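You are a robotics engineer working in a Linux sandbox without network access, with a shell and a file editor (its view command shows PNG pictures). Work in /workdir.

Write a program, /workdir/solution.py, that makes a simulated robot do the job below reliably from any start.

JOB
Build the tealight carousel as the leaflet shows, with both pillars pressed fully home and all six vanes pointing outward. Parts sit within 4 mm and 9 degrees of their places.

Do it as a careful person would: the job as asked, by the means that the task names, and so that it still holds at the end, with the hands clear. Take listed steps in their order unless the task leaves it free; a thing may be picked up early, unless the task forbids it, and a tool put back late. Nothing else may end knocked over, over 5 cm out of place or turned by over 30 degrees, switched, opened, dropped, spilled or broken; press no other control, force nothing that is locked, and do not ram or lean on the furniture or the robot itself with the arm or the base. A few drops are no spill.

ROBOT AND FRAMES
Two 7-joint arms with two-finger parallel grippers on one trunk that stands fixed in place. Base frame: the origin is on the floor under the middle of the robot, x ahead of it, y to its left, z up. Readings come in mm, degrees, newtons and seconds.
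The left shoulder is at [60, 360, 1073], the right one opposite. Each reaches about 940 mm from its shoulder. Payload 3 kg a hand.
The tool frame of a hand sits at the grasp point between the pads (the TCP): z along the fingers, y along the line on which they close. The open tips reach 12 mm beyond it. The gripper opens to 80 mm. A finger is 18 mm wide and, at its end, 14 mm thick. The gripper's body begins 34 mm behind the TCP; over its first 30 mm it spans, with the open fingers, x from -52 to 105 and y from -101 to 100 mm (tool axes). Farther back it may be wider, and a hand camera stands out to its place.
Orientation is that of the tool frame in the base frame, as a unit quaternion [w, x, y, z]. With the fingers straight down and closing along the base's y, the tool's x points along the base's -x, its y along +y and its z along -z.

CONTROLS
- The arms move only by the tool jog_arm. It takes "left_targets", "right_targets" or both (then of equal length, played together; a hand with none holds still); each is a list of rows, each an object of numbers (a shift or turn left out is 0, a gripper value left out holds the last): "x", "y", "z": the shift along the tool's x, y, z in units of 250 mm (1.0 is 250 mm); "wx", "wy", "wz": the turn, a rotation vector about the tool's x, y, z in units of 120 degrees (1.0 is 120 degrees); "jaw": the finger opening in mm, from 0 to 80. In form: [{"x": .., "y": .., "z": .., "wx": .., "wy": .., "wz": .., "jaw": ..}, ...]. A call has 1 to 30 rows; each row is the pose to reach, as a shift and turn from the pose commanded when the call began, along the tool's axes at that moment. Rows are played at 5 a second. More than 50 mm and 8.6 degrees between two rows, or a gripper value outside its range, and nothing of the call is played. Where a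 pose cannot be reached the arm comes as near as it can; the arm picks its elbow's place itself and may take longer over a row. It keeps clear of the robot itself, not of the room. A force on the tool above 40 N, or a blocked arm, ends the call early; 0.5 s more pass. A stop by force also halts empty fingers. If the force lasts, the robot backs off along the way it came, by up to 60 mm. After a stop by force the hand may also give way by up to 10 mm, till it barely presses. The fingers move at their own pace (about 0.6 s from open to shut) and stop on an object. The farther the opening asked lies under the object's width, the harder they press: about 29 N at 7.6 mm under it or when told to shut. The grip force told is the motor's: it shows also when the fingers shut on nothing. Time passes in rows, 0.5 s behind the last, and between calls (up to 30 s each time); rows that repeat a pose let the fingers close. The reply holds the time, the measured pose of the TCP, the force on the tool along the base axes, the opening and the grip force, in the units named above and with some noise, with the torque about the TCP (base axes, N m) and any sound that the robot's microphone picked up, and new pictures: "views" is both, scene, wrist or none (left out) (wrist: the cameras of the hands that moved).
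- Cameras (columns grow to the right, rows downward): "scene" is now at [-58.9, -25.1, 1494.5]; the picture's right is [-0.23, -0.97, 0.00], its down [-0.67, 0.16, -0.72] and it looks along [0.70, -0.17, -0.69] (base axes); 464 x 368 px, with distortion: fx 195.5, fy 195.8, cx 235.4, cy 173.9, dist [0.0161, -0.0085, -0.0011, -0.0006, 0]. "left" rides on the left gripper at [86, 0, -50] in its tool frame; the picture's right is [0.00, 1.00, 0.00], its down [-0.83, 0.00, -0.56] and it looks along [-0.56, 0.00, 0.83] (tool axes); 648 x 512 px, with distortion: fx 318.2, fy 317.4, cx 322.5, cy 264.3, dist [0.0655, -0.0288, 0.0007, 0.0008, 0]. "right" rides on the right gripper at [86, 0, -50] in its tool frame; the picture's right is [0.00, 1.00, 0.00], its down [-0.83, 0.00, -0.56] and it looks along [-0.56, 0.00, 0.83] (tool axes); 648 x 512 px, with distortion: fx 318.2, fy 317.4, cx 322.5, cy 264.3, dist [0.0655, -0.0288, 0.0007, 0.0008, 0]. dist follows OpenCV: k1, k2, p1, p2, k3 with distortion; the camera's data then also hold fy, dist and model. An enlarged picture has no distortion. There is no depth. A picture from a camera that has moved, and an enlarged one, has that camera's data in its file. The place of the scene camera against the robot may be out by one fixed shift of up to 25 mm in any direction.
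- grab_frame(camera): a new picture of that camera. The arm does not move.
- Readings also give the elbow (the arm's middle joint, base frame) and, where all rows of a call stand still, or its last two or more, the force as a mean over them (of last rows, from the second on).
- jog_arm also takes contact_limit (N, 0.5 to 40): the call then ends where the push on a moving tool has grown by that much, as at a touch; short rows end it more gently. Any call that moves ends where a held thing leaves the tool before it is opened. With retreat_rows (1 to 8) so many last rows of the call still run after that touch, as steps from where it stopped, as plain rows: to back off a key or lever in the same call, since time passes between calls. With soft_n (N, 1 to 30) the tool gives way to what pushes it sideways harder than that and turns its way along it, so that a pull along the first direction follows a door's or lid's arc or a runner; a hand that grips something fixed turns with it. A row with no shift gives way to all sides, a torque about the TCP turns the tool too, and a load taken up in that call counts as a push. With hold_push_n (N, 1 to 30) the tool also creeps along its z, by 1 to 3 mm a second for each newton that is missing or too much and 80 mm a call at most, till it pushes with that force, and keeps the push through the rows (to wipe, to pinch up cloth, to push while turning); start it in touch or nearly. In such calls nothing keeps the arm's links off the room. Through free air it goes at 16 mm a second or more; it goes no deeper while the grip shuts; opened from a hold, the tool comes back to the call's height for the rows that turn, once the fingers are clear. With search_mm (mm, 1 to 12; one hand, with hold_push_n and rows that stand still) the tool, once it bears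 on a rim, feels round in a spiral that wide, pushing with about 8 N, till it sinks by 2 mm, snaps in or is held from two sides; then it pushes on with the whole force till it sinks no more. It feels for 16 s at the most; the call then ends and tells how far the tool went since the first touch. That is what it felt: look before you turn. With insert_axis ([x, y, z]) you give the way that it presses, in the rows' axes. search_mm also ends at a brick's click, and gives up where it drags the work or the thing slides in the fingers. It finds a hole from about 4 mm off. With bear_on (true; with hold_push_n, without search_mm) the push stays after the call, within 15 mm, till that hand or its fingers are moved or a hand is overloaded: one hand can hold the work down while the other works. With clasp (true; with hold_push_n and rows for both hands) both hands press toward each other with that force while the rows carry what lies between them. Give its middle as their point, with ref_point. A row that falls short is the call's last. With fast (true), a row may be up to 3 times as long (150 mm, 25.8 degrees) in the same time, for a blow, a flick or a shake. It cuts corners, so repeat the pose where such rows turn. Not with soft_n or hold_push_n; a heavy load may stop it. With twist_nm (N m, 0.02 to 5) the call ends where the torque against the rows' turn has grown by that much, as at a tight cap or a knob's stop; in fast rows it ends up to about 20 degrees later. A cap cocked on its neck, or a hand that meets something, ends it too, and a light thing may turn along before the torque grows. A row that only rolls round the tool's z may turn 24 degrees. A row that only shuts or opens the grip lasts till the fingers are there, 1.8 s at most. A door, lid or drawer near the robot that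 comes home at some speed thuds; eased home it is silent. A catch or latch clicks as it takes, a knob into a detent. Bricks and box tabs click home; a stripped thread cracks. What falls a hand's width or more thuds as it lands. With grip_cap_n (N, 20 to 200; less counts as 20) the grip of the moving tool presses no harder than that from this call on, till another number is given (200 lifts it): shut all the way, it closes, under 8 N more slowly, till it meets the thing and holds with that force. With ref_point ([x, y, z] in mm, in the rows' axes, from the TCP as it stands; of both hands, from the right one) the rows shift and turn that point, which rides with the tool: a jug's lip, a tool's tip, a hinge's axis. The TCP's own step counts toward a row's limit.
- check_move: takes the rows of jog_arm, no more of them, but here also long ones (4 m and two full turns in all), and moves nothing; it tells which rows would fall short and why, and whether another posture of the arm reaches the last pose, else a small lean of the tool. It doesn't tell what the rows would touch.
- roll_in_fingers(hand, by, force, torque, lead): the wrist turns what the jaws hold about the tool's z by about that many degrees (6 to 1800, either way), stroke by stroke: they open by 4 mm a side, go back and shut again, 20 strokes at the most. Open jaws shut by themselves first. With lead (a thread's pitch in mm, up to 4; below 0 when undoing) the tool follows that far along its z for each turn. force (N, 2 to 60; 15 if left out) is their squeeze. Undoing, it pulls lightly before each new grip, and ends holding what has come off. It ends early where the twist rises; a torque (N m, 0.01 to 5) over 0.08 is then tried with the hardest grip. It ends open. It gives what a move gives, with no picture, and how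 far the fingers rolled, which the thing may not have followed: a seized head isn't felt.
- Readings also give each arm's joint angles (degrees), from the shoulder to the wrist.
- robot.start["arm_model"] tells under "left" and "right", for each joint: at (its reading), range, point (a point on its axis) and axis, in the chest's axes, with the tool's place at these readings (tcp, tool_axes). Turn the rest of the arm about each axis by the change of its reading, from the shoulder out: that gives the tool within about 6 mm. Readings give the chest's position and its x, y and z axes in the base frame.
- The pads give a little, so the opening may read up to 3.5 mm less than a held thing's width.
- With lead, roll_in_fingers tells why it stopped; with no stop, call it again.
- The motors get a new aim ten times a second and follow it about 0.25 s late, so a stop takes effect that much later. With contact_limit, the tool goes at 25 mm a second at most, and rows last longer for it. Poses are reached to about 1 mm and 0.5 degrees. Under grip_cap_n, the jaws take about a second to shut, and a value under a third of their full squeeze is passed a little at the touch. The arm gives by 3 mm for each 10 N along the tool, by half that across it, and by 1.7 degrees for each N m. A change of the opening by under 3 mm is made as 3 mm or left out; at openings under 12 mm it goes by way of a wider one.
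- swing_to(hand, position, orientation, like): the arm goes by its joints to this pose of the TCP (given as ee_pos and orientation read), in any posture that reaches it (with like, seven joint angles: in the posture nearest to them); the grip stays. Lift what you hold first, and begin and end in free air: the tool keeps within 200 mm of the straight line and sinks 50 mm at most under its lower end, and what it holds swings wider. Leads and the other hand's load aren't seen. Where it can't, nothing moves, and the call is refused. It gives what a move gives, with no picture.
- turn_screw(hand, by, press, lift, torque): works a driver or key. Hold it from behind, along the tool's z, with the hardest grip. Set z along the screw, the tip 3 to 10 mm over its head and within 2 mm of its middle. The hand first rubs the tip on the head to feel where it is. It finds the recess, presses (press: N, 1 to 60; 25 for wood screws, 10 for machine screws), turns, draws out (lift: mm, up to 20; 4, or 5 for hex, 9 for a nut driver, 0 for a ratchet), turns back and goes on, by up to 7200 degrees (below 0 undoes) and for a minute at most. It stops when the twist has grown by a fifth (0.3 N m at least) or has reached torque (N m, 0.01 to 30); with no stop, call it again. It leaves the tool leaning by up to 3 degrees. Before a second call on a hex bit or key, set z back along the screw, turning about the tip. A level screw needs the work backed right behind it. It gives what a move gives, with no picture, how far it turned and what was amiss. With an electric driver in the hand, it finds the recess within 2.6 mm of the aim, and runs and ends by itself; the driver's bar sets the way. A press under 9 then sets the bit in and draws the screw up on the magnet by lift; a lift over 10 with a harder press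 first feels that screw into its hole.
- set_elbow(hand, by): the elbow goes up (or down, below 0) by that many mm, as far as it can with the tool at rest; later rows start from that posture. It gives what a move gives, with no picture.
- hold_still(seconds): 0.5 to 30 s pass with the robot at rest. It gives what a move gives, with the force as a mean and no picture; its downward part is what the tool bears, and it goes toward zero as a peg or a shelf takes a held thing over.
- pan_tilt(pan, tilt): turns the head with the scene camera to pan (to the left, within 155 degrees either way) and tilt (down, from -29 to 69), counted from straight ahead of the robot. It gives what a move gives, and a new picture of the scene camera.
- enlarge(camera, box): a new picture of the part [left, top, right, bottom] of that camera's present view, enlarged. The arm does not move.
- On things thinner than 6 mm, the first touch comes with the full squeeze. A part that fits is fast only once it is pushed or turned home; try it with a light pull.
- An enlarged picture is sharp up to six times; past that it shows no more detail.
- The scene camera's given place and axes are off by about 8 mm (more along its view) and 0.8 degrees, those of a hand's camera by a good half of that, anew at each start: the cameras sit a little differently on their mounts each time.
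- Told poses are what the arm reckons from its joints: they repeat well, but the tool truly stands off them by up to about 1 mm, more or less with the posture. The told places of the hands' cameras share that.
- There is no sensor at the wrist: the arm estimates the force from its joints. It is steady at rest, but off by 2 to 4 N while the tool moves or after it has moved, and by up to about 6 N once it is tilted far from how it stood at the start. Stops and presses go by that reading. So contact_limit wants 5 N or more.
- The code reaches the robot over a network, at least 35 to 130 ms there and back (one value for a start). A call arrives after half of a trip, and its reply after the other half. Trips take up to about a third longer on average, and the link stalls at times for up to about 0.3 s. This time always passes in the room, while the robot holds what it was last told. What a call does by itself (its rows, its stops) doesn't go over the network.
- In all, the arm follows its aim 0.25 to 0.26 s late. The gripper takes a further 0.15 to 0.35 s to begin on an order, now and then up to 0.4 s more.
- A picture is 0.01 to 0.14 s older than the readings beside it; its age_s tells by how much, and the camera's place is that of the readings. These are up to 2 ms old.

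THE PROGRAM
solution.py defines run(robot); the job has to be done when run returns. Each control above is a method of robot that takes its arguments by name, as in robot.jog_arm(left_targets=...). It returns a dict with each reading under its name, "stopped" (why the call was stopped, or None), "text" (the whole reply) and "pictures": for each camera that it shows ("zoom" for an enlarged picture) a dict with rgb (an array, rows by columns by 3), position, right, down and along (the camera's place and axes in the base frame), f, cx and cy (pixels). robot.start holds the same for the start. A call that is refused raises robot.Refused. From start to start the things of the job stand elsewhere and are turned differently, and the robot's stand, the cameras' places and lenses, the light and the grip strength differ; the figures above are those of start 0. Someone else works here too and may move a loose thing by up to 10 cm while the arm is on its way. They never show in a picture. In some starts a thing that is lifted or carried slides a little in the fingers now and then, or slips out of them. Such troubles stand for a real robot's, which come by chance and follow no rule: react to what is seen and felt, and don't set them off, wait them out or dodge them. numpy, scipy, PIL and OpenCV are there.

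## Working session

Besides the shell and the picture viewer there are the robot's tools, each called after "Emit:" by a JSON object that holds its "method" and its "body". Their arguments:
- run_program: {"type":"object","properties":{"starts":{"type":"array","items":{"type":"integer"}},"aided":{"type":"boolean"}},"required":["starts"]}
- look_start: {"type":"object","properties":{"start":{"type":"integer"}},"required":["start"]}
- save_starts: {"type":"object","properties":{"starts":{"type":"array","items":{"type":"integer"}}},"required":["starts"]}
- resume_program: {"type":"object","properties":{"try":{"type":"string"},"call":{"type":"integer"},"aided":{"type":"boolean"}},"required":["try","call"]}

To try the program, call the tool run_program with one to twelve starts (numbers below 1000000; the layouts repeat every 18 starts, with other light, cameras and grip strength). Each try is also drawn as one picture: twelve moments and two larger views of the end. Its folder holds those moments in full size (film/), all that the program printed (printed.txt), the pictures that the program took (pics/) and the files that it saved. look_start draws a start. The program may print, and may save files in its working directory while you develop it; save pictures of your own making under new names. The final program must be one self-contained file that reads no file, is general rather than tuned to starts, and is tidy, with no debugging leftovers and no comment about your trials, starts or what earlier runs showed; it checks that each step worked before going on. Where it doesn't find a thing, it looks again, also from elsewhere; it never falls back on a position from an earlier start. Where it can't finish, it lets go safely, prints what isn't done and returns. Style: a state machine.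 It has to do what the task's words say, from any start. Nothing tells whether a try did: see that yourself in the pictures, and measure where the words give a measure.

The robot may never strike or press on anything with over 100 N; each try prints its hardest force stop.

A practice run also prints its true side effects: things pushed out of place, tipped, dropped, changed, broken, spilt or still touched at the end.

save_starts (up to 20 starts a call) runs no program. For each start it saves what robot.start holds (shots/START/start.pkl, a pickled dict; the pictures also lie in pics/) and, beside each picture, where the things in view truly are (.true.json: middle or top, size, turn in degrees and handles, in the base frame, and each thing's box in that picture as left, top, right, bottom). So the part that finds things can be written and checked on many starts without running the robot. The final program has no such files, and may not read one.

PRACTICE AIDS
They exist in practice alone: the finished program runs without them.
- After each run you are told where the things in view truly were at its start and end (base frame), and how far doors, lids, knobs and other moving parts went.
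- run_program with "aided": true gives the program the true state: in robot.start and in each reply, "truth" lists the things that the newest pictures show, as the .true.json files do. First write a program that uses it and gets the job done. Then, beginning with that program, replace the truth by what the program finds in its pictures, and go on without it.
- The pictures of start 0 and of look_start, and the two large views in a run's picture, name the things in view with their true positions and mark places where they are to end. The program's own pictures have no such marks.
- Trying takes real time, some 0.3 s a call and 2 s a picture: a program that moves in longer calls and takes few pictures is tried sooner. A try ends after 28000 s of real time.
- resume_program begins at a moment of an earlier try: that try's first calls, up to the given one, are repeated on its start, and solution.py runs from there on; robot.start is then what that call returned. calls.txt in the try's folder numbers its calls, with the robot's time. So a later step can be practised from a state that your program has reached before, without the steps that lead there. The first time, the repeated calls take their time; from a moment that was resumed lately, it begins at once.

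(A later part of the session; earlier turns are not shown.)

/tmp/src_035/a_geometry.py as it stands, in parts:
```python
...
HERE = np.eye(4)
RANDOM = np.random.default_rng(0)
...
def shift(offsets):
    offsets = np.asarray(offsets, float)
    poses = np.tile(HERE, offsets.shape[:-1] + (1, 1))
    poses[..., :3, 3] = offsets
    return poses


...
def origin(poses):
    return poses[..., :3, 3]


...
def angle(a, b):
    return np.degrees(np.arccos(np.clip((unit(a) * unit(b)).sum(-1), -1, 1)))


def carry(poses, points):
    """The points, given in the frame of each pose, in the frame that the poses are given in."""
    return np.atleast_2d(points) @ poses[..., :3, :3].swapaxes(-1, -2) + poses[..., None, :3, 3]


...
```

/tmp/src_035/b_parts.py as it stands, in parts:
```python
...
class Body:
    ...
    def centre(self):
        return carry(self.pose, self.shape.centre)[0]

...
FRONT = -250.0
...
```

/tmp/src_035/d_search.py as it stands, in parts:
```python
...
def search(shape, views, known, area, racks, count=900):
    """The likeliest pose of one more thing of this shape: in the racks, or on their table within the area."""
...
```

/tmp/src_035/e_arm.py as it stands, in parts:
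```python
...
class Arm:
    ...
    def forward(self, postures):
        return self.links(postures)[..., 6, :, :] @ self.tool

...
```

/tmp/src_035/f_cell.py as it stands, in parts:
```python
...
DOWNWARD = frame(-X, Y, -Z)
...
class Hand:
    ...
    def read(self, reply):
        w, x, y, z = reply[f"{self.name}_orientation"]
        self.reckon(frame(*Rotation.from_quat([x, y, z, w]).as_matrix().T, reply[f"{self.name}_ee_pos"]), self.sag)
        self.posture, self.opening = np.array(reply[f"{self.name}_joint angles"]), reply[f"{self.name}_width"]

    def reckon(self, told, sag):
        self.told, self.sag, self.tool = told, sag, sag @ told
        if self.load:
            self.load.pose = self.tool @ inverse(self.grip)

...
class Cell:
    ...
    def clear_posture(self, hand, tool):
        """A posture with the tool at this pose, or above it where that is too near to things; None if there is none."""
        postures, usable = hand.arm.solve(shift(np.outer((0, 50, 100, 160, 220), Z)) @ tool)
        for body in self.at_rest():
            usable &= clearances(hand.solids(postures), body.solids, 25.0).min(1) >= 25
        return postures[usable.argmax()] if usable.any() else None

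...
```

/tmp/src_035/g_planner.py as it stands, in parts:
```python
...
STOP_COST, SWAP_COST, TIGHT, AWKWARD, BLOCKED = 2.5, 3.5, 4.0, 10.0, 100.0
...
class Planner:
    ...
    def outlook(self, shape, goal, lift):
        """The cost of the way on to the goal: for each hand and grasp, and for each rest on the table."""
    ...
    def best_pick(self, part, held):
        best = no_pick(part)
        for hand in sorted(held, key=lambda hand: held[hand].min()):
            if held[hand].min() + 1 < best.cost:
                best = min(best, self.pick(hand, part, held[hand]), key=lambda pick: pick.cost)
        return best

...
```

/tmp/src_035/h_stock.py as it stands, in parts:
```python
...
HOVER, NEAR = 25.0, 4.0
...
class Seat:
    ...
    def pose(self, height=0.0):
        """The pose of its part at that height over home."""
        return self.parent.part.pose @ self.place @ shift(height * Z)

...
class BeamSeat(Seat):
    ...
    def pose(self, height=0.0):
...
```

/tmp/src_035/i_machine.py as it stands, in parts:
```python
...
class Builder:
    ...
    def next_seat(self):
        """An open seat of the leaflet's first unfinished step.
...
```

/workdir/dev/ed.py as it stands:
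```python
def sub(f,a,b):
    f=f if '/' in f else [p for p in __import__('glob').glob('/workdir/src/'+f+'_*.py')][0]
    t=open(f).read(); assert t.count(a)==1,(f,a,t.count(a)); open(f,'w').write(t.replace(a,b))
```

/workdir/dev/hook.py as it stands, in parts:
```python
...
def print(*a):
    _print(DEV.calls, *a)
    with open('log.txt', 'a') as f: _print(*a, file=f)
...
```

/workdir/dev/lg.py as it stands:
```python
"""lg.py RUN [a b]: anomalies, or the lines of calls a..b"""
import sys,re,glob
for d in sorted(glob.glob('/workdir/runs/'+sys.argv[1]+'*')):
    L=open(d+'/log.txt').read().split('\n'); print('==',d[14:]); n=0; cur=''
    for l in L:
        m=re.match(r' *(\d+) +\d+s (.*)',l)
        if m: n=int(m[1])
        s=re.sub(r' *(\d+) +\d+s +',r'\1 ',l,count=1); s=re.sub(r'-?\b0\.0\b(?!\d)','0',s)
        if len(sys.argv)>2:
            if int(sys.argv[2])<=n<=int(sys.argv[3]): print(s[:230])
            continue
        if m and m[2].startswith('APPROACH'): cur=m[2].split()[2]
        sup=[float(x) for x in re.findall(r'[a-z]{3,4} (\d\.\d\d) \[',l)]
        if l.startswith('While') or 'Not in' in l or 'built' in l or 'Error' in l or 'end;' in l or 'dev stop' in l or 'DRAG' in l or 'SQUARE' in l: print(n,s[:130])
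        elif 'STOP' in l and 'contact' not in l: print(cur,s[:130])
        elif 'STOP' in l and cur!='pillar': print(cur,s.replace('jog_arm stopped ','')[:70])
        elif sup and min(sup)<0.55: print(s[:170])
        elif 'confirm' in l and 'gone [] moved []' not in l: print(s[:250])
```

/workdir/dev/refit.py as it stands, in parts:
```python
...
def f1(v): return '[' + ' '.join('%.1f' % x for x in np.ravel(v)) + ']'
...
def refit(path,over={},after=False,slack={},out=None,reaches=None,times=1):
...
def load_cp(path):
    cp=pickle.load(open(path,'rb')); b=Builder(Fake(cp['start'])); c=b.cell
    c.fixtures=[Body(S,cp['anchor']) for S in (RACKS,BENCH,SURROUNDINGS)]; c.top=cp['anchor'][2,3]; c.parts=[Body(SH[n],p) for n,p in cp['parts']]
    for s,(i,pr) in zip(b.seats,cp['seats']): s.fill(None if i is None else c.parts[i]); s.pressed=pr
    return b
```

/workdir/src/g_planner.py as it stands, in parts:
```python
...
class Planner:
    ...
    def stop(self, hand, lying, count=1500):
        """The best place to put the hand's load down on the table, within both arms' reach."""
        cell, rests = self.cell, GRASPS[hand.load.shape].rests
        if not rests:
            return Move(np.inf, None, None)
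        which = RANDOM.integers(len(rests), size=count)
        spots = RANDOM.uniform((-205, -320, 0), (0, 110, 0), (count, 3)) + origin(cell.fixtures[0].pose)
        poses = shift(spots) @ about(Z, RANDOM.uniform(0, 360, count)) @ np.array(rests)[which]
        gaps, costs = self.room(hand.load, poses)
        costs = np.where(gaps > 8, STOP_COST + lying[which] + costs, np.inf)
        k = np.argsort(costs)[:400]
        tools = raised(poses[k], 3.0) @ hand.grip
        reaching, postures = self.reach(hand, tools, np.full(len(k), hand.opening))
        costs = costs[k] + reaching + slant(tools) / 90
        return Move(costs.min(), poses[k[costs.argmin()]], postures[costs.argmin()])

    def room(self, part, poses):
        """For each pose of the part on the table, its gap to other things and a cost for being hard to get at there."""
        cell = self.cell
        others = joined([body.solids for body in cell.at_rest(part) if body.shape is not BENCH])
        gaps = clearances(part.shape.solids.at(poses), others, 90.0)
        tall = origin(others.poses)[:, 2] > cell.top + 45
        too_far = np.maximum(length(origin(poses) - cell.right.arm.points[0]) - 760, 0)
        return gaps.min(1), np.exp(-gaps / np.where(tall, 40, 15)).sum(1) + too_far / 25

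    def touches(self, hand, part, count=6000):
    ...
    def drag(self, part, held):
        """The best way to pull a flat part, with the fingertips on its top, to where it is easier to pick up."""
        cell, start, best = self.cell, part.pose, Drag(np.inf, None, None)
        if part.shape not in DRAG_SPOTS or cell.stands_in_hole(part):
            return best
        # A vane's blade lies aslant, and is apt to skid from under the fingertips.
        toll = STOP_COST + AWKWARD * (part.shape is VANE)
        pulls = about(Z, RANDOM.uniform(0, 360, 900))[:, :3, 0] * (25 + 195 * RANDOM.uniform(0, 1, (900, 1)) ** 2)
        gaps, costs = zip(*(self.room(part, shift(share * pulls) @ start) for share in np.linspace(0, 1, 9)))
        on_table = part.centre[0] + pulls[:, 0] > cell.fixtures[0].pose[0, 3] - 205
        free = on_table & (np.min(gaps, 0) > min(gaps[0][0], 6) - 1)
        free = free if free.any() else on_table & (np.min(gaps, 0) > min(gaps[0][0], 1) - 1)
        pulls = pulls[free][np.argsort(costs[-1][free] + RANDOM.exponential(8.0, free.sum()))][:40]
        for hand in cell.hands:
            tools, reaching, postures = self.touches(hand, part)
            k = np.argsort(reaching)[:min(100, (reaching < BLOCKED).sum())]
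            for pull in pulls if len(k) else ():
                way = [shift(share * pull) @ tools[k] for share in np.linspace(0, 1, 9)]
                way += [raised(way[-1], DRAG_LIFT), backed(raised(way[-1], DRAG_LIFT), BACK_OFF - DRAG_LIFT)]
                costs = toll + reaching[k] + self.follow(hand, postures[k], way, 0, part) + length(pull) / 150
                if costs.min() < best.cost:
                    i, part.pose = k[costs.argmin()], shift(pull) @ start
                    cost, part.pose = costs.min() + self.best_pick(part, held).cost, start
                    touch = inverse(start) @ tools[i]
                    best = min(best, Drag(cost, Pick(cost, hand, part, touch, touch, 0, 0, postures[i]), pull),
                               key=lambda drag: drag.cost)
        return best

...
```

```bash
cd /workdir && python3 dev/lg.py 035_start57 30 100 | cut -c1-210; grep -n -B6 -A6 "40 N" runs/035_start61/log.txt | cut -c1-200; python3 dev/lg.py 035_start64 580 680 | cut -c1-210 | grep -v LEG
```

```text
== 035_start57
31 parts 20 seated 1 top 740.1 [795.7 -25.0 740.1]
31 APPROACH right tealight cost 2.3 at [862.9 -109.6 760.8] tilt 18 w 38.0 skew [-0.3 0 0] part tilt 1
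35 m001 teal 0.76 [-0.3 -0.5 0.3 -0.2 0 -0.5] drift 
35 APPROACH right tealight cost 2.1 at [862.7 -109.1 763.5] tilt 19 w 38.0 skew [-0.3 0 0] part tilt 0
39 m002 teal 0.76 [-0.1 -0.4 0 -0.1 -0.1 -0.3] drift 
44 m003 teal 0.87 [0.6 0 -0.6 0.2 -0.2 -0.1] drift 
44 INSERT right cost 0.5 opening 36.3
47 sag right tool [-1.6 0.2 -0.1 -0.1 0 0] there [-1.6 0.1 -0.1]
49 LEG left 9 apart 33 [47.4 22.7 -15.3 88.9 -41.7 84.1 -74.7] [50.6 38.1 -2.0 99.0 -91.3 81.3 -60.8] off [11.6 1.0 -14.3 0.4 6.6 -6.5 -0.3] [-1.1 0 -0.3 0 0.3 -0.1]
53 sag left tool [-1.7 -0.1 0.1 0.1 -0.2 0] there [-1.6 0.1 0.7]
55 m004 base 0.36 [-0.1 0.1 0 0 0 0] | teal 0.72 [-1.1 0.1 0.8 0.1 -0.3 0] misfit [2.3 28.5 0.2] drift [0.1 -0.6 0.1]
While in state 'insert': the place for the tealight is not where it was.
55 RECOVER 
56 m005 teal 0.93 [1.1 0.2 -0.7 0 0.3 0] misfit [2.0 28.7 0.1] drift 
56 SURVEY 
74 LEG left 11 apart 43 [10.9 28.3 15.9 85.2 -12.7 61.2 -62.0] [14.9 29.8 2.8 83.5 -9.5 53.4 -150.6] off [-17.2 2.1 22.2 -0.2 -14.1 1.9 7.6] [-0.5 1.0 -0.6 -0.1 -0.1 0.2]
84 LEG right 9 apart 26 [-3.2 41.8 -7.9 61.6 5.3 76.9 -30.7] [0.4 34.7 -6.4 72.3 3.8 73.2 40.4] off [9.3 1.2 -13.3 0 8.2 0.6 -4.5] [-0.4 0.3 0.2 0.1 0.1 0.5]
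91 LEG right 9 apart 31 [3.8 33.5 7.1 74.1 -4.9 72.7 -22.7] [10.8 36.1 1.7 69.4 -1.0 74.6 -87.0] off [-11.0 1.2 16.2 -0.3 -9.5 0.7 4.6] [-0.4 -0.1 -0.3 0.5 0.3 -0.1]
94 search base colour 0.68 edges 0.87 doubt 0.00 [802.4 -220.2 740.0] tilt 0
94 confirm: gone [] moved [('base', '[-16.2 36.9 -0.2 0 0 0]')]
94 parts 20 seated 1 top 740.1 [795.7 -25.0 740.1]
94 INSERT right cost 0.5 opening 36.2
97 sag right tool [0.4 -0.6 0 0.1 0 0.1] there [0.3 -0.6 0]
99 LEG left 13 apart 40 [26.7 24.5 -1.1 90.9 1.2 59.6 -68.6] [36.5 21.9 9.0 126.9 15.2 -18.8 17.5] off [-10.0 1.7 15.1 -2.8 21.5 -1.2 -23.0] [-0.6 -0.8 0.2 0.2 -0.1 0]
209-560  851s    m080 turn 0.88 [0.0 -0.0 0.0 0.0 0.0 -0.1] | hub 0.95 [0.0 -0.0 -0.0 -0.1 0.0 -0.1] misfit [0.6 19.5 0.1] drift [-0.7 0.5 0.2]
210-561  857s    slide right off [0.1 0.1 1.3 -0.1 0.1 0.2] F [0.8 -1.6 2.5] [0.6 0.4 3.9]
211-566  862s    m081 turn 0.84 [0.1 0.2 0.0 0.0 -0.1 -0.1] | hub 0.90 [-0.1 0.4 0.6 0.1 -0.1 -0.4] misfit [0.3 0.5 0.1] drift [-0.7 0.5 0.4]
212-566  862s APPROACH right vane cost 18.6 at [869.4 -558.5 755.3] tilt 20 w 12.8 skew [-22.0 0.0 39.0] part tilt 84
213-571  896s    m082 vane 0.95 [-1.2 0.3 0.4 0.5 -1.0 0.2] drift 
214-571  896s SQUARE_UP 
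215:573  901s    STOP jog_arm stopped in row 2 (right hand): the force on the tool passed its limit at 40 N (the readings are from after the
216-575  905s SURVEY 
217-590  927s    LEG left 13 apart 26 [23.5 33.7 3.1 75.6 -5.7 64.0 -54.0] [16.3 36.8 2.8 72.3 -8.3 57.1 -155.6] off [-9.2 1.1 13.4 -0.3 -9.8 1.1 4.1] [-0.2 -0.2 -0.9 0.3 0.1 -0.4]
218-598  936s    LEG right 5 apart 34 [15.6 2.5 -15.7 118.8 0.3 58.8 -1.1] [-8.5 29.8 -1.6 81.1 0.9 69.1 -13.3] off [13.8 1.8 -18.4 -0.8 10.1 1.2 -5.7] [0.7 0.3 0.1 0.1 0.2 0.3]
219-609  950s    confirm: gone [] moved [('hub', '[2.4 -1.4 -0.1 0.4 0.7 -0.4]'), ('finial', '[2.2 -1.0 0.8 0.5 0.0 -12.0]')]
220-609  950s    search vane colour 0.91 edges 0.91 doubt 0.00 [871.1 -571.3 743.9] tilt 83
221-609  950s    parts 20 seated 14 top 739.5 [795.2 -25.4 739.5]
== 035_start64
581 m085 hub 0.93 [0.2 0 -0.3 -0.1 0.2 0.1] drift 
581 INSERT right cost 0.1 opening 14.8
585 sag right tool [2.9 -2.8 1.5 0.5 0.6 0.3] there [2.2 -2.2 1.5]
589 sag left tool [2.0 -2.6 3.7 0.2 0.6 0.4] there [1.4 -0.7 1.1]
591 m086 turn 0.85 [0 -0.1 0 0.3 -0.1 -0.2] | hub 0.97 [-0.1 0 0.1 0.1 0.4 0] misfit [4.5 41.2 0.9] drift [0 -0.7 0.3]
595 mend right [0.5 2.0 1.4]
595 m087 turn 0.81 [0.1 0.2 0 -0.7 0.3 0] | hub 0.89 [0 0 0 0.1 0 0] misfit [0.9 21.4 0.5] drift [0.6 0.4 1.1]
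599 m088 turn 0.81 [0 0 0 0 -0.1 -0.1] | hub 0.92 [0 0 0 0 0 0] misfit [0.9 19.1 0.4] drift [0.6 0.5 1.0]
600 slide right off [0 0.3 3.5 -0.1 -0.1 -0.2] F [0.7 -0.2 1.9] [-0.3 -0.5 4.1]
602 slide right off [-0.1 -0.3 -3.3 0 0 0] F [0 -0.7 0] [-0.8 0.3 0.6]
605 m089 turn 0.70 [-0.2 0.1 0 0 -0.2 0] | hub 0.90 [-0.2 -0.5 2.9 0.5 0 0.2] misfit [0.8 2.9 0.4] drift [0.5 0.6 1.1]
While in state 'release': the hub doesn't sit right.
605 RECOVER 
605 SURVEY 
637 confirm: gone [] moved [('hub', '[-2.7 -0.2 -2.5 -0.2 -0.4 -0.3]'), ('finial', '[-2.0 0.9 -0.1 0.1 -1.5 -0.7]')]
637 parts 20 seated 14 top 739.8 [794.7 -25.2 739.8]
637 APPROACH right vane cost 18.3 at [893.4 -559.5 757.0] tilt 35 w 1.8 skew [10.2 0 47.3] part tilt 82
641 m090 vane 0.96 [-1.5 1.2 0.5 0.5 0.2 -0.1] drift 
641 SQUARE_UP 
645 SURVEY 
```

```bash
cd /workdir && python3 dev/lg.py 035_start56 30 200 | cut -c1-190 | grep -v LEG; python3 dev/lg.py 035_start60 240 400 | cut -c1-190 | grep -v LEG
```

```text
== 035_start56
31 parts 20 seated 1 top 739.8 [794.4 -25.0 739.8]
31 APPROACH right tealight cost 0.9 at [704.3 43.8 760.1] tilt 1 w 38.0 skew [0 0 0] part tilt 1
39 m001 teal 0.96 [0.4 0.4 1.0 1.1 -0.1 0] drift 
44 m002 teal 0.96 [0.6 0.1 -0.1 -0.1 0.2 0] drift 
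44 INSERT right cost 0.2 opening 36.6
50 sag right tool [-0.7 -0.6 0 -0.1 0.1 0.2] there [-0.8 -0.7 0]
54 sag left tool [-2.7 0.8 -0.5 -0.2 0 0.1] there [-2.7 0.8 -0.3]
56 mend right [-1.2 -1.7 -1.4]
56 m003 base 0.85 [-1.6 -2.1 -0.3 0 0 -0.1] | teal 0.94 [0 0 0 0.3 0.2 0] misfit [0.6 28.4 0.5] drift [-0.3 -1.6 -0.2]
60 mend right [-4.0 3.0 0]
60 m004 base 0.77 [-0.1 0.4 -0.1 0 0 0] | teal 0.97 [0.6 0 -0.4 0.2 0.4 0] misfit [5.3 9.4 0.5] drift [-0.7 -1.0 -0.7]
64 m005 base 0.79 [-0.2 -0.2 -0.2 0 0 0] | teal 0.97 [0 0 0 0.1 0 0] misfit [0.8 8.1 0.5] drift [-0.8 -1.1 -0.8]
68 m006 base 0.79 [0.1 0.2 -0.1 0 0 0] | teal 0.97 [-0.1 0 0.1 0.1 -0.1 0] misfit [0.5 8.9 0.2] drift [-0.7 -1.0 -0.6]
69 STOP jog_arm stopped in row 5 (right hand): contact
69 slide right off [0.2 0.7 7.4 -0.2 0.1 -0.1] F [-1.4 0 1.2] [-1.3 0.4 1.4]
73 m007 base 0.79 [-0.1 0 -0.1 0 0 0] | teal 0.96 [0 0 0 0.1 0.8 0] misfit [0.5 8.2 0.5] drift [-0.8 -1.0 -0.8]
74 STOP jog_arm stopped in row 5 (right hand): contact
74 slide right off [0.7 0 7.4 -0.5 0 -0.1] F [-0.5 0 0.9] [-0.6 0.7 1.1]
78 m008 base 0.81 [0.1 0.2 0 0 0 0] | teal 0.96 [-0.2 0 0.1 0 0.5 0] misfit [1.6 7.8 0.4] drift [-0.6 -0.8 -0.6]
82 m009 base 0.80 [0.1 0.2 0 0 0 0] | teal 0.94 [-0.2 0 0.2 0 -0.2 0] misfit [2.3 8.7 0.2] drift [-0.6 -0.8 -0.6]
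83 STOP jog_arm stopped in row 5 (right hand): contact
83 slide right off [1.1 0 7.2 0.1 -0.1 -0.2] F [-2.0 0.4 -0.8] [-0.6 1.1 1.5]
84 slide right off [-1.1 -0.1 -0.8 0.1 -0.1 -0.3] F [-0.6 1.1 1.5] [0.1 0.1 0.6]
87 m010 base 0.78 [-0.1 -0.1 -0.1 0 0 0] | teal 0.96 [0.2 0 -0.1 0 0.3 0] misfit [3.0 7.8 0.1] drift [-0.7 -0.9 -0.8]
91 m011 base 0.78 [0.2 -0.2 0 0 0 0] | teal 0.96 [-0.1 0 0.1 0 -0.1 0] misfit [2.1 9.3 0] drift [-0.6 -1.0 -0.7]
92 STOP jog_arm stopped in row 6 (right hand): contact
92 slide right off [1.1 0.4 7.3 0 0 0.2] F [-0.9 0.3 -0.3] [-0.5 0.3 0.2]
93 slide right off [-1.3 0.3 -0.7 0 0 -0.2] F [-0.5 0.3 0.2] [-0.8 -0.2 0.3]
96 m012 base 0.81 [0.2 0.1 0 0 0 0] | teal 0.96 [0.1 0 -0.1 0 0 0] misfit [2.1 8.4 0] drift [-0.5 -0.9 -0.6]
100 m013 base 0.79 [-0.1 0.1 0 0 0 0] | teal 0.96 [-0.1 0 0.1 0 0 0] misfit [2.0 8.6 0] drift [-0.5 -0.9 -0.7]
101 STOP jog_arm stopped in row 5 (right hand): contact
101 slide right off [0.3 -0.3 7.3 -0.2 -0.5 0.2] F [-0.5 -0.2 0.1] [-0.5 -0.2 0.9]
105 m014 base 0.78 [0 -0.1 0 0 0 0] | teal 0.96 [-0.1 0 0 0 0.2 0] misfit [2.0 8.0 0.6] drift [-0.5 -0.9 -0.6]
106 STOP jog_arm stopped in row 4 (right hand): contact
106 slide right off [0.3 0.4 7.4 -0.4 0.4 0.1] F [-0.4 0.5 -0.9] [-0.7 0.8 1.2]
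107 slide right off [-0.7 -0.5 0 0.4 -0.3 -0.4] F [-0.7 0.8 1.2] [-0.5 1.0 0.3]
110 m015 base 0.79 [0.2 -0.1 0 0 0 0] | teal 0.93 [-0.1 0 0.1 0 0.1 0] misfit [3.5 8.0 0.3] drift [-0.4 -0.9 -0.6]
114 m016 base 0.78 [-0.2 0.4 0 0 0 0] | teal 0.92 [-0.1 0 0.1 0 -0.1 0] misfit [4.7 8.6 0.5] drift [-0.5 -0.7 -0.7]
118 m017 base 0.80 [-0.1 0.1 -0.1 0 0 0] | teal 0.92 [0 0 0 -0.1 0 0] misfit [4.0 8.4 0.1] drift [-0.5 -0.8 -0.8]
119 STOP jog_arm stopped in row 5 (right hand): contact
119 slide right off [0.2 0.1 7.0 -0.1 -0.2 0.2] F [-0.1 0.6 0.8] [-0.4 0.6 1.6]
120 slide right off [-0.8 0.1 -0.5 -0.1 0.2 -0.2] F [-0.4 0.6 1.6] [-1.0 0.4 1.2]
123 m018 base 0.80 [0 -0.2 0 0 0 0] | teal 0.96 [0.1 0 -0.1 0 0.4 0] misfit [4.9 8.1 0.5] drift [-0.5 -0.9 -0.7]
127 m019 base 0.80 [0.1 -0.1 0 0 0 0] | teal 0.96 [0 0 0 0 0 0] misfit [3.8 9.1 0.2] drift [-0.5 -0.9 -0.6]
128 STOP jog_arm stopped in row 6 (right hand): contact
128 slide right off [0.1 0.2 5.3 0 0.1 0.2] F [-0.9 0.6 1.0] [-0.7 0.2 1.0]
132 m020 base 0.82 [0.3 0.2 0.1 0 0 0] | teal 0.96 [-0.2 0 0.1 -0.1 -0.1 0] misfit [3.7 8.8 0.2] drift [-0.3 -0.8 -0.5]
133 STOP jog_arm stopped in row 5 (right hand): contact
133 slide right off [1.0 0.1 7.3 0 -0.3 -0.5] F [-0.7 -0.1 0.9] [-1.3 -0.5 1.2]
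134 slide right off [-1.1 0.2 -0.3 0 0.2 0] F [-1.3 -0.5 1.2] [-0.7 0.6 0.3]
137 m021 base 0.77 [-0.3 0 0 0 0 0] | teal 0.96 [0.1 0 -0.1 0 0 0] misfit [4.2 8.4 0.3] drift [-0.4 -0.8 -0.6]
141 m022 base 0.78 [-0.3 0.1 0 0 0 0] | teal 0.96 [0.1 0 -0.1 0 0 0] misfit [4.0 8.2 0.2] drift [-0.5 -0.8 -0.7]
142 STOP jog_arm stopped in row 5 (right hand): contact
142 slide right off [0.6 -0.3 7.1 -0.2 -0.3 0] F [-0.4 0.7 -0.1] [-0.3 1.0 1.0]
143 slide right off [-1.2 0 -0.4 0.4 0.1 0] F [-0.3 1.0 1.0] [-0.9 0.7 0.2]
While in state 'insert': the tealight won't go in.
143 RECOVER 
145 m023 teal 0.94 [0.3 0 -0.2 -0.3 0.2 0] misfit [1.3 29.4 0.6] drift 
145 SURVEY 
181 confirm: gone [] moved []
181 parts 20 seated 1 top 739.8 [794.4 -25.0 739.8]
181 INSERT right cost 0.3 opening 36.6
184 sag right tool [-0.2 -0.6 -0.2 -0.1 0.1 0.1] there [-0.3 -0.8 -0.2]
189 sag left tool [-2.1 1.7 -1.9 -0.3 -0.1 0.1] there [-1.9 1.3 -1.0]
191 mend right [-1.2 -1.6 -1.5]
191 m024 base 0.87 [-1.3 -1.7 -0.3 0 0 0.1] | teal 0.83 [-0.4 -0.1 0.4 -0.1 -0.7 0] misfit [1.4 27.3 0.6] drift [-0.7 -1.3 -0.4]
195 m025 base 0.83 [-0.1 -0.4 -0.2 0 0 -0.2] | teal 0.85 [-0.1 0 0.1 -0.1 -0.1 0] misfit [0.2 8.9 0.2] drift [-0.9 -1.1 -0.5]
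196 slide right off [0.2 0.3 0.2 0 -0.1 0.1] F [-1.0 0.1 0.6] [0.1 0.7 1.7]
== 035_start60
245 sag right tool [0.3 0.1 1.2 0 0.1 0.1] there [-0.3 0.1 1.1]
246 m033 turn 0.90 [0.9 0 0.2 0 0 0.4] drift 
253 m034 turn 0.88 [-1.0 0 0.3 -0.5 0.5 0.4] drift 
While in state 'single_out': there is no way to get at a tree.
253 RECOVER 
253 SURVEY 
289 confirm: gone [] moved []
289 parts 20 seated 7 top 740.6 [794.9 -25.3 740.6]
While in state 'single_out': there is no way to get at a tree.
289 RECOVER 
289 SURVEY 
323 confirm: gone [] moved []
323 parts 20 seated 7 top 740.6 [794.9 -25.3 740.6]
While in state 'single_out': there is no way to get at a tree.
323 RECOVER 
323 SURVEY 
356 confirm: gone [] moved []
356 parts 20 seated 7 top 740.6 [794.9 -25.3 740.6]
356 APPROACH left tree cost 14.8 at [903.6 100.9 782.5] tilt 40 w 21.0 skew [37.3 0 0] part tilt 0
363 m035 tree 0.88 [-0.1 0.1 0.3 -1.1 0.2 -0.2] drift 
363 eased -1.0
368 m036 tree 0.78 [0.2 0 -0.1 0.1 -0.2 0] drift 
368 PUT_DOWN left cost 6.7 opening 20.6
373 m037 tree 0.80 [-0.1 0 0.1 0.1 0.1 0] drift 
374 slide left off [0.6 -0.3 1.6 0.1 0 -0.2] F [0 -1.5 -1.8] [-1.5 -0.4 2.1]
376 APPROACH right tree cost 1.4 at [611.6 -84.6 780.7] tilt 30 w 21.0 skew [0 0 0] part tilt 0
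385 m038 tree 0.89 [0.5 0 0.8 -0.9 0.1 -0.2] drift 
388 slide right off [-0.5 -0.3 -1.3 0 0.2 0] F [-1.1 -0.5 4.6] [-0.7 0.1 0.2]
390 m039 tree 0.84 [-0.3 0 0.1 0.1 -4.6 0] drift 
390 PUT_DOWN right cost 6.6 opening 20.0
393 m040 tree 0.82 [0 0 0 0.1 -0.2 0] drift 
394 STOP jog_arm stopped in row 12 (right hand): contact
394 slide right off [0.3 0.9 2.5 0.1 -0.3 0.1] F [-0.2 -0.3 0.3] [-0.7 -0.6 1.8]
396 APPROACH right tree cost 1.3 at [675.8 -170.2 781.2] tilt 20 w 21.0 skew [0 0 0] part tilt 0
```

```bash
cd /workdir && python3 - <<'E'
exec(open('/workdir/dev/ed.py').read())
sub('g','''        spots = RANDOM.uniform((-205, -320, 0), (0, 110, 0), (count, 3)) + origin(cell.fixtures[0].pose)
''','''        spots = RANDOM.uniform((FRONT, -320, 0), (0, 110, 0), (count, 3)) + origin(cell.fixtures[0].pose)
''')
sub('g','''        """For each pose of the part on the table, its gap to other things and a cost for being hard to get at there."""
''','''        """For each pose of the part on the table, its gap to other things and a cost for an unsafe or awkward place."""
''')
sub('g','''        return gaps.min(1), np.exp(-gaps / np.where(tall, 40, 15)).sum(1) + too_far / 25
''','''        to_edge = carry(poses, part.shape.corners)[..., 0].min(1) - cell.fixtures[0].pose[0, 3] - FRONT
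        may_fall = np.where(to_edge > 20, 2 * np.exp(-np.abs(to_edge) / 25), BLOCKED)
        return gaps.min(1), np.exp(-gaps / np.where(tall, 40, 15)).sum(1) + too_far / 25 + may_fall
''')
sub('g','''        on_table = part.centre[0] + pulls[:, 0] > cell.fixtures[0].pose[0, 3] - 205
''','''        on_table = costs[-1] < BLOCKED
''')
E
grep -n -B5 -A3 "40 N" runs/035_start57/log.txt | cut -c1-200; cat dev/t62.py; cat src/f_cell.py | sed -n '150,318p'
```

```text
221-595  919s    slide right off [0.3 0.3 2.5 0.0 -0.3 -0.3] F [0.4 1.6 -0.6] [0.7 0.9 3.8]
222-600  924s    m083 turn 0.85 [0.0 0.3 0.0 -0.0 -0.0 0.0] | hub 0.91 [-0.3 -0.0 1.4 0.1 0.5 -0.1] misfit [0.3 1.4 0.3] drift [-0.1 0.5 0.5]
223-600  924s APPROACH right vane cost 10.0 at [702.9 -548.9 755.6] tilt 21 w 12.8 skew [7.2 -0.0 2.0] part tilt 83
224-605  940s    m084 vane 0.96 [0.1 0.1 0.0 0.4 -0.4 0.2] drift 
225-605  940s    eased 1.5
226:607  944s    STOP jog_arm stopped in row 1 (right hand): the force on the tool passed its limit at 40 N (the readings are from after the
227-608  947s    slide right off [-0.3 0.3 -1.0 0.0 0.1 0.1] F [-0.9 2.1 2.6] [0.9 1.8 -0.3]
228-610  948s    m085 vane 0.95 [1.2 0.7 2.0 3.4 -2.4 -0.5] drift 
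229-610  948s HAND_OVER right cost 8.9 opening 11.8
exec(open('/workdir/dev/refit.py').read())
import time
for f in sys.argv[1:]:
    b=load_cp(f); c=b.cell
    for h,q in zip(c.hands,[(610,440),(610,-440)]):
        h.posture=c.clear_posture(h,shift((540,q[1],1060))@DOWNWARD); h.reckon(h.arm.forward(h.posture),HERE)
    seat=b.next_seat(); b.seat=seat
    held,lying=b.planner.outlook(seat.shape, seat.pose(), seat.depth + HOVER)
    print(f,seat.shape.name,'base',f1(origin(b.seats[0].part.pose)),'min',[round(v.min(),1) for v in held.values()])
    for p in c.parts:
        if p.shape is seat.shape and not p.seat:
            t=time.time(); k=b.planner.best_pick(p,held); d=b.planner.drag(p,held) if k.cost>10 else None
            print('   ',f1(origin(p.pose)),'x',f1(p.pose[:3,0]*10),'z',f1(p.pose[:3,2]*10),'pick %.1f'%k.cost,k.hand and k.hand.name,k.cost<1e9 and (f1(origin(p.pose@k.approach)),k.width,f1(k.skew)),d and 'drag %.1f'%d.cost,d and d.pull is not None and f1(d.pull),'%.0fs'%(time.time()-t))
    def gap(self, hand):
        """How far the hand and its load are from its obstacles."""
        movers = joined([body.solids for body in hand.bodies()[:1] + [hand.load] if body]).at(HERE[None])
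        return clearances(movers, self.obstacles(hand)).min()

    def call(self, control, **arguments):
        try:
            reply = getattr(self.robot, control)(**arguments)
        except self.robot.Refused as refusal:
            raise NoWay(f"{control} was refused: {refusal}") from None
        self.settled = control == "hold_still"
        for hand in self.hands:
            hand.read(reply)
        for hand in self.hands:
            slipped_out = f"({hand.name} hand): the held thing left" in (reply["stopped"] or "")
            if hand.load and (slipped_out or hand.opening < 0.6 < hand.grip_width - 0.4):
                self.parts.remove(hand.load)
                hand.drop()
                raise Mishap(f"the {hand.name} hand has lost its load")
        return reply

    def settle(self):
        if not self.settled:
            self.call("hold_still", seconds=0.5)

    def set_jaws(self, hand, opening):
        for _ in range(2):
            self.call("jog_arm", **{f"{hand.name}_targets": [{"jaw": float(opening)}] * 4})
            if hand.opening > opening - 1.5 and (opening == 0 or hand.opening < opening + 3.5):
                break

    def slide(self, hand, goal, stride=20.0, **guards):
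        """Moves the tool straight to the goal, by the stride in each row. Returns why it stopped short, if it did."""
        step = step_between(hand.tool, goal)
        count = min(int(max(length(step[:3]) / stride, length(step[3:]) / 7)) + 1, 29)
        return self.jog(hand, nudged(hand.tool, np.outer([*range(1, count + 1), count], step / count)), **guards)

    def jog(self, hand, tools, **guards):
        rows = step_between(HERE, inverse(hand.tool) @ tools) / np.repeat([250, 120], 3)
        rows = [dict(zip(("x", "y", "z", "wx", "wy", "wz"), row)) for row in rows.tolist()]
        return self.call("jog_arm", **{f"{hand.name}_targets": rows}, **guards)["stopped"]

    def press_down(self, hand, force, pull, rows):
        """Bears down with the force for so many rows, while the tool is shifted sideways by the pull."""
        tools = shift(np.outer(np.linspace(0, 1, rows), pull)) @ hand.tool
        return self.jog(hand, tools, hold_push_n=force, insert_axis=(-Z @ hand.tool[:3, :3]).tolist())

    def slide_freely(self, hand, goal, stride=20.0, **guards):
        stopped = self.slide(hand, goal, stride, **guards)
        if length(step_between(hand.tool, goal)) > (2.5 if stopped else 6):
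            raise Mishap(f"the {hand.name} hand was held up: {stopped}")

    def clear_posture(self, hand, tool):
        """A posture with the tool at this pose, or above it where that is too near to things; None if there is none."""
        postures, usable = hand.arm.solve(shift(np.outer((0, 50, 100, 160, 220), Z)) @ tool)
        for body in self.at_rest():
            usable &= clearances(hand.solids(postures), body.solids, 25.0).min(1) >= 25
        return postures[usable.argmax()] if usable.any() else None

    def park(self, hand):
        posture = self.clear_posture(hand, shift((610 if hand.load else 540, hand.side * 440, 1060)) @ DOWNWARD)
        if posture is not None:
            self.follow(hand, self.way(hand, posture))

    def travel(self, hand, posture, *further):
        """Brings the arm into the posture. The other one, if empty, makes room for that and the further postures."""
        other = self.other(hand)
        gap = clearances(hand.solids(np.array([posture, *further])), other.solids(other.posture), 30.0).min()
        if gap < 25 and not other.load:
            self.park(other)
        elif gap < 0:
            raise NoWay(f"the {other.name} hand is in the way")
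        try:
            way = self.way(hand, posture)
        except NoWay:
            if other.load:
                raise
            self.park(other)
            way = self.way(hand, posture)
        self.follow(hand, way)

    def try_travel(self, hand, posture):
        try:
            self.travel(hand, posture)
        except NoWay:
            return False
        return True

    def follow(self, hand, way):
        """Jogs the tool along the legs of the way.

        The elbow strays meanwhile, so a leg is cut short where that would bring it near to things. A swing may take any
        detour, so it serves only to bring the elbow back.
        """
        arm, others = hand.arm, self.obstacles(hand)
        while way:
            hand.reckon(hand.told, HERE)
            leg, tools = way[0], np.concatenate([hand.tool[None], arm.forward(way[0])])
            gaps = clearances(arm.solids(leg), others, 80.0)
            strayed = clearances(arm.solids(arm.trace(tools[1:], hand.posture)), others, TRAVEL_GAP)
            count = max(int(np.append((strayed < np.minimum(gaps - 6, TRAVEL_GAP)).any(1), True).argmax()), 1)
            stopped = self.jog(hand, tools[1:count + 1])
            if stopped:
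                self.slide(hand, tools[max(length(step_between(tools, hand.tool)).argmin() - 2, 0)])
            elif arm.apart(hand.posture, leg[count - 1]) > (8 if gaps[count - 1:].min() < 70 else 25):
                stopped = self.swing(hand, leg[count - 1])
            if stopped or length(step_between(tools[count], hand.tool)) > 8:
                raise (Mishap if stopped else NoWay)(f"the {hand.name} arm was held up: {stopped or 'out of reach'}")
            way = [leg[count:]] * (count < len(leg)) + way[1:]

    def swing(self, hand, posture):
        tool = hand.arm.forward(posture)
        orientation = np.roll(Rotation.from_matrix(tool[:3, :3]).as_quat(), 1).tolist()
        with contextlib.suppress(NoWay):
            return self.call("swing_to", hand=hand.name, position=origin(tool).tolist(), orientation=orientation,
                             like=posture.tolist())["stopped"]

    def way(self, hand, goal):
        """The legs of a short way to the goal that keeps the travel gap, or what gap its ends have."""
        arm, others = hand.arm, self.obstacles(hand)
        ends = np.array([arm.solve(hand.told[None], hand.posture[None])[0][0], goal])
        needed = clearances(hand.solids(ends), others, TRAVEL_GAP).min(0) - 1.5
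        front = min(self.fixtures[0].pose[0, 3] + FRONT + 30 if hand.load else 0,
                    origin(arm.forward(ends))[:, 0].min() - 5)

        def clear(postures):
            over_bench = origin(arm.forward(postures))[:, 0] > front
            return over_bench & (clearances(hand.solids(postures), others, TRAVEL_GAP) >= needed).all(1)

        def passable(a, b):
            return clear(np.linspace(a, b, int(effort(a, b) / 2.5) + 3)).all()

        if passable(*ends):
            return legs(arm, *ends)
        for count in (6, 10, 16, 24):
            stops = way_stations(arm, ends, count)
            stops = np.concatenate([ends, stops[clear(stops)]])
            i, j = np.triu_indices(len(stops), 1)
            for share in (0.5, 0.2, 0.8):
                hopeful = clear(stops[i] + share * (stops[j] - stops[i]))
                i, j = i[hopeful], j[hopeful]
            costs = np.zeros((len(stops), len(stops)))
            costs[i, j] = costs[j, i] = effort(stops[i], stops[j]) + 12
            for _ in range(60):
                onward = csgraph.dijkstra(costs, indices=1, return_predecessors=True)[1]
                path = [0]
                while onward[path[-1]] >= 0:
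                    path.append(onward[path[-1]])
                blocked = [(i, j) for i, j in itertools.pairwise(path) if not passable(stops[i], stops[j])]
                if not blocked:
                    break
                for i, j in blocked:
                    costs[i, j] = costs[j, i] = 0
            if len(path) > 1 and not blocked:
                return [leg for i, j in itertools.pairwise(path) for leg in legs(arm, stops[i], stops[j])]
        raise NoWay(f"no free way for the {hand.name} arm")

    def look(self, hand, points=None):
        """A picture from the hand's camera, enlarged to these points if any are given."""
        self.settle()
        box_ = [0, 0, *hand.frame_size.tolist()] if points is None else hand.window(points)
        picture = self.robot.enlarge(camera=hand.name, box=box_)["pictures"]["zoom"]
        # The picture's axes tell the tool's orientation more finely than the readings do.
        hand.reckon(frame(*hand.mount[:3, :3] @ camera_turn(picture)[:3, :3].T, origin(hand.told)), hand.sag)
        return View(picture, hand.camera, hand.name, hand.cast, self.blockers(hand))

    def blockers(self, hand):
        """What of the robot may stand in the sight of the hand's camera."""
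        return hand.bodies(False)[:1] + self.other(hand).bodies()
```

```bash
cd /workdir && cat > dev/t89.py <<'E'
exec(open('/workdir/dev/refit.py').read())
import time
for f in sys.argv[1:]:
    b=load_cp(f); c=b.cell
    for h,q in zip(c.hands,[(610,440),(610,-440)]):
        h.posture=c.clear_posture(h,shift((540,q[1],1060))@DOWNWARD); h.reckon(h.arm.forward(h.posture),HERE)
    seat=b.next_seat(); b.seat=seat
    held,lying=b.planner.outlook(seat.shape, seat.pose(), seat.depth + HOVER)
    p=max((p for p in c.parts if p.shape is seat.shape and not p.seat),key=lambda p:p.pose[0,3])
    t=time.time(); ks=[b.planner.best_pick(p,held) for _ in range(5)]
    print(f,f1(origin(p.pose)),'tilt %.1f'%angle(p.pose[:3,2],Z),f1([k.cost for k in ks]),[f1(k.skew) for k in ks if k.cost<100][:2],'%.0fs'%((time.time()-t)/5))
E
python3 dev/t89.py runs/035_start60/cp{253,289}.pkl & python3 dev/t89.py runs/035_start60/cp{323,356}.pkl; wait; ls runs/032_start42/cp*.pkl | head -12 | tr '\n' ' '; grep -n "APPROACH.*tree\|no way" runs/0*_start{6,24,42}/log.txt | cut -c1-160
```

```text
runs/035_start60/cp253.pkl [908.3 101.0 740.7] tilt 0.5 [115.0 114.9 114.8 15.0 114.7] ['[38.3 0.0 0.0]'] 1s
runs/035_start60/cp289.pkl [908.4 101.1 740.9] tilt 0.3 [114.4 14.9 114.1 114.5 118.9] ['[37.5 0.0 0.0]'] 1s
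runs/035_start60/cp323.pkl [908.4 101.2 740.8] tilt 0.3 [114.1 15.1 15.2 15.2 114.1] ['[38.3 0.0 0.0]', '[37.0 0.0 0.0]'] 1s
runs/035_start60/cp356.pkl [908.2 101.0 740.8] tilt 0.4 [114.1 114.3 14.9 114.1 114.4] ['[38.0 0.0 0.0]'] 1s
runs/032_start42/cp031.pkl runs/032_start42/cp062.pkl runs/032_start42/cp095.pkl runs/032_start42/cp127.pkl runs/032_start42/cp160.pkl runs/032_start42/cp199.pkl runs/032_start42/cp233.pkl runs/032_start42/cp247.pkl runs/032_start42/cp280.pkl runs/032_start42/cp302.pkl runs/032_start42/cp342.pkl runs/032_start42/cp378.pkl runs/025_start6/log.txt:71:204  300s APPROACH left tree cost 12.1 at [905.0 101.6 795.5] tilt 32 w 14.8 skew [-25.3 -0.0 -0.0] part tilt 0
runs/025_start6/log.txt:79:225  345s APPROACH right tree cost 2.6 at [746.0 69.3 780.9] tilt 25 w 21.0 skew [-10.8 0.0 -0.0] part tilt 0
runs/025_start6/log.txt:103:283  439s APPROACH right tree cost 1.4 at [637.7 -121.7 780.8] tilt 20 w 21.0 skew [0.0 -0.0 0.0] part tilt 0
runs/025_start6/log.txt:116:325  502s APPROACH right tree cost 2.7 at [640.6 -125.2 757.3] tilt 26 w 21.0 skew [0.1 -0.0 0.0] part tilt 102
runs/025_start6/log.txt:130:372  583s APPROACH right tree cost 2.9 at [639.3 -124.7 756.0] tilt 49 w 21.0 skew [0.7 -0.0 0.0] part tilt 103
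runs/026_start6/log.txt:71:194  306s APPROACH left tree cost 13.0 at [904.8 101.8 795.9] tilt 33 w 14.8 skew [-27.2 0.0 -0.0] part tilt 0
runs/026_start6/log.txt:88:243  382s APPROACH right tree cost 2.5 at [746.2 69.5 781.0] tilt 23 w 21.0 skew [11.4 0.0 -0.0] part tilt 1
runs/026_start6/log.txt:104:While in state 'choose': there is no way to get at a tree.
runs/026_start6/log.txt:112:While in state 'choose': there is no way to get at a tree.
runs/026_start6/log.txt:121:While in state 'choose': there is no way to get at a tree.
runs/026_start6/log.txt:130:While in state 'choose': there is no way to get at a tree.
runs/026_start6/log.txt:139:While in state 'choose': there is no way to get at a tree.
runs/026_start6/log.txt:149:While in state 'choose': there is no way to get at a tree.
runs/026_start6/log.txt:156:While in state 'choose': there is no way to get at a tree.
runs/026_start6/log.txt:164:While in state 'choose': there is no way to get at a tree.
runs/027_start6/log.txt:1:195  307s APPROACH right tree cost 2.7 at [746.1 69.6 781.0] tilt 25 w 21.0 skew [-8.5 -0.0 0.0] part tilt 0
runs/027_start6/log.txt:18:245  395s APPROACH left tree cost 15.4 at [904.1 99.8 781.7] tilt 41 w 21.0 skew [38.0 -0.0 -0.0] part tilt 0
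runs/027_start6/log.txt:25:264  431s APPROACH right tree cost 1.5 at [652.1 -127.2 780.8] tilt 20 w 21.0 skew [0.0 0.0 0.0] part tilt 0
runs/029_start24/log.txt:71:202  302s APPROACH left tree cost 16.0 at [904.3 100.9 782.2] tilt 42 w 21.0 skew [39.0 -0.0 -0.0] part tilt 0
runs/029_start24/log.txt:87:257  389s APPROACH right tree cost 2.6 at [746.6 70.7 780.6] tilt 25 w 21.0 skew [10.6 -0.0 -0.0] part tilt 1
runs/029_start24/log.txt:105:While in state 'single_out': there is no way to get at a tree.
runs/029_start24/log.txt:113:While in state 'single_out': there is no way to get at a tree.
runs/029_start24/log.txt:119:While in state 'single_out': there is no way to get at a tree.
runs/029_start24/log.txt:128:While in state 'single_out': there is no way to get at a tree.
runs/029_start24/log.txt:137:While in state 'single_out': there is no way to get at a tree.
runs/029_start24/log.txt:146:While in state 'single_out': there is no way to get at a tree.
runs/029_start24/log.txt:153:While in state 'single_out': there is no way to get at a tree.
runs/029_start24/log.txt:160:While in state 'single_out': there is no way to get at a tree.
runs/032_start42/log.txt:69:199  305s APPROACH right tree cost 2.5 at [747.0 70.4 781.6] tilt 17 w 21.0 skew [8.6 -0.0 0.0] part tilt 1
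runs/032_start42/log.txt:85:While in state 'single_out': there is no way to get at a tree.
runs/032_start42/log.txt:92:280  438s APPROACH left tree cost 15.2 at [904.1 101.2 782.6] tilt 40 w 21.0 skew [36.6 0.0 -0.0] part tilt 0
runs/032_start42/log.txt:98:302  486s APPROACH right tree cost 1.4 at [610.0 -95.0 780.5] tilt 20 w 21.0 skew [0.0 -0.0 -0.0] part tilt 0
```

```bash
cd /workdir && grep -c "thud" runs/0{29,32,35}_start*/log.txt | grep -v ":0"; grep -h "SOUND" runs/0{32,35}_start*/log.txt | cut -c10-80 | sed 's/^ *[0-9]*s *//' | sort | uniq -c; grep -c "STOP" runs/035_start*/log.txt | tr '\n' ' '; echo; grep -h "mend " runs/035_start*/log.txt | awk '{print}' | python3 -c "
import sys,re,numpy as np
v=[(np.linalg.norm([float(x) for x in re.search(r'\[(.*)\]',l).group(1).split()]),'aside' in l) for l in sys.stdin]
print('n',len(v),np.histogram([a for a,b in v if not b],[0,3,4,5,6,9])[0],'aside',np.round([a for a,b in v if b],1))"
```

```text
runs/032_start40/log.txt:1
runs/035_start54/log.txt:1
runs/035_start56/log.txt:1
     44     SOUND jog_arm heard: snap
      3     SOUND jog_arm heard: thud
runs/035_start54/log.txt:2 runs/035_start55/log.txt:0 runs/035_start56/log.txt:11 runs/035_start57/log.txt:3 runs/035_start58/log.txt:3 runs/035_start59/log.txt:0 runs/035_start60/log.txt:1 runs/035_start61/log.txt:2 runs/035_start62/log.txt:0 runs/035_start63/log.txt:1 runs/035_start64/log.txt:4 runs/035_start65/log.txt:2 
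n 113 [88 12  1  2  0] aside [1.  2.3 1.9 1.8 2.2 0.9 1.  1.9 2.1 0.9]
```

```bash
cd /workdir && for r in runs/035_start*; do echo "== $r"; grep -h "STOP\|INSERT\|PUT_DOWN\|APPROACH\|PRESS\|SPIN\|DRAG\|SQUARE\|HAND_OVER" $r/log.txt | awk '{ if ($3=="STOP") {n++; } else { if (n>0 && prev!~/PUT_DOWN/) printf "%s:%s(%s)x%d  ", c, prev, what, n; n=0; prev=$3; c=$1; if ($3=="APPROACH") what=$5 } } END {print ""}'; done
```

```text
== runs/035_start54

== runs/035_start55

== runs/035_start56
44:INSERT(tealight)x10  
== runs/035_start57
128:INSERT(tealight)x1  600:APPROACH(vane)x1  776:APPROACH(vane)x1  
== runs/035_start58
799:APPROACH(vane)x1  
== runs/035_start59

== runs/035_start60

== runs/035_start61
571:SQUARE_UP(vane)x1  
== runs/035_start62

== runs/035_start63

== runs/035_start64
41:INSERT(tealight)x1  124:INSERT(tealight)x1  331:INSERT(tree)x1  
== runs/035_start65
103:INSERT(tealight)x1  273:INSERT(tree)x1  
```

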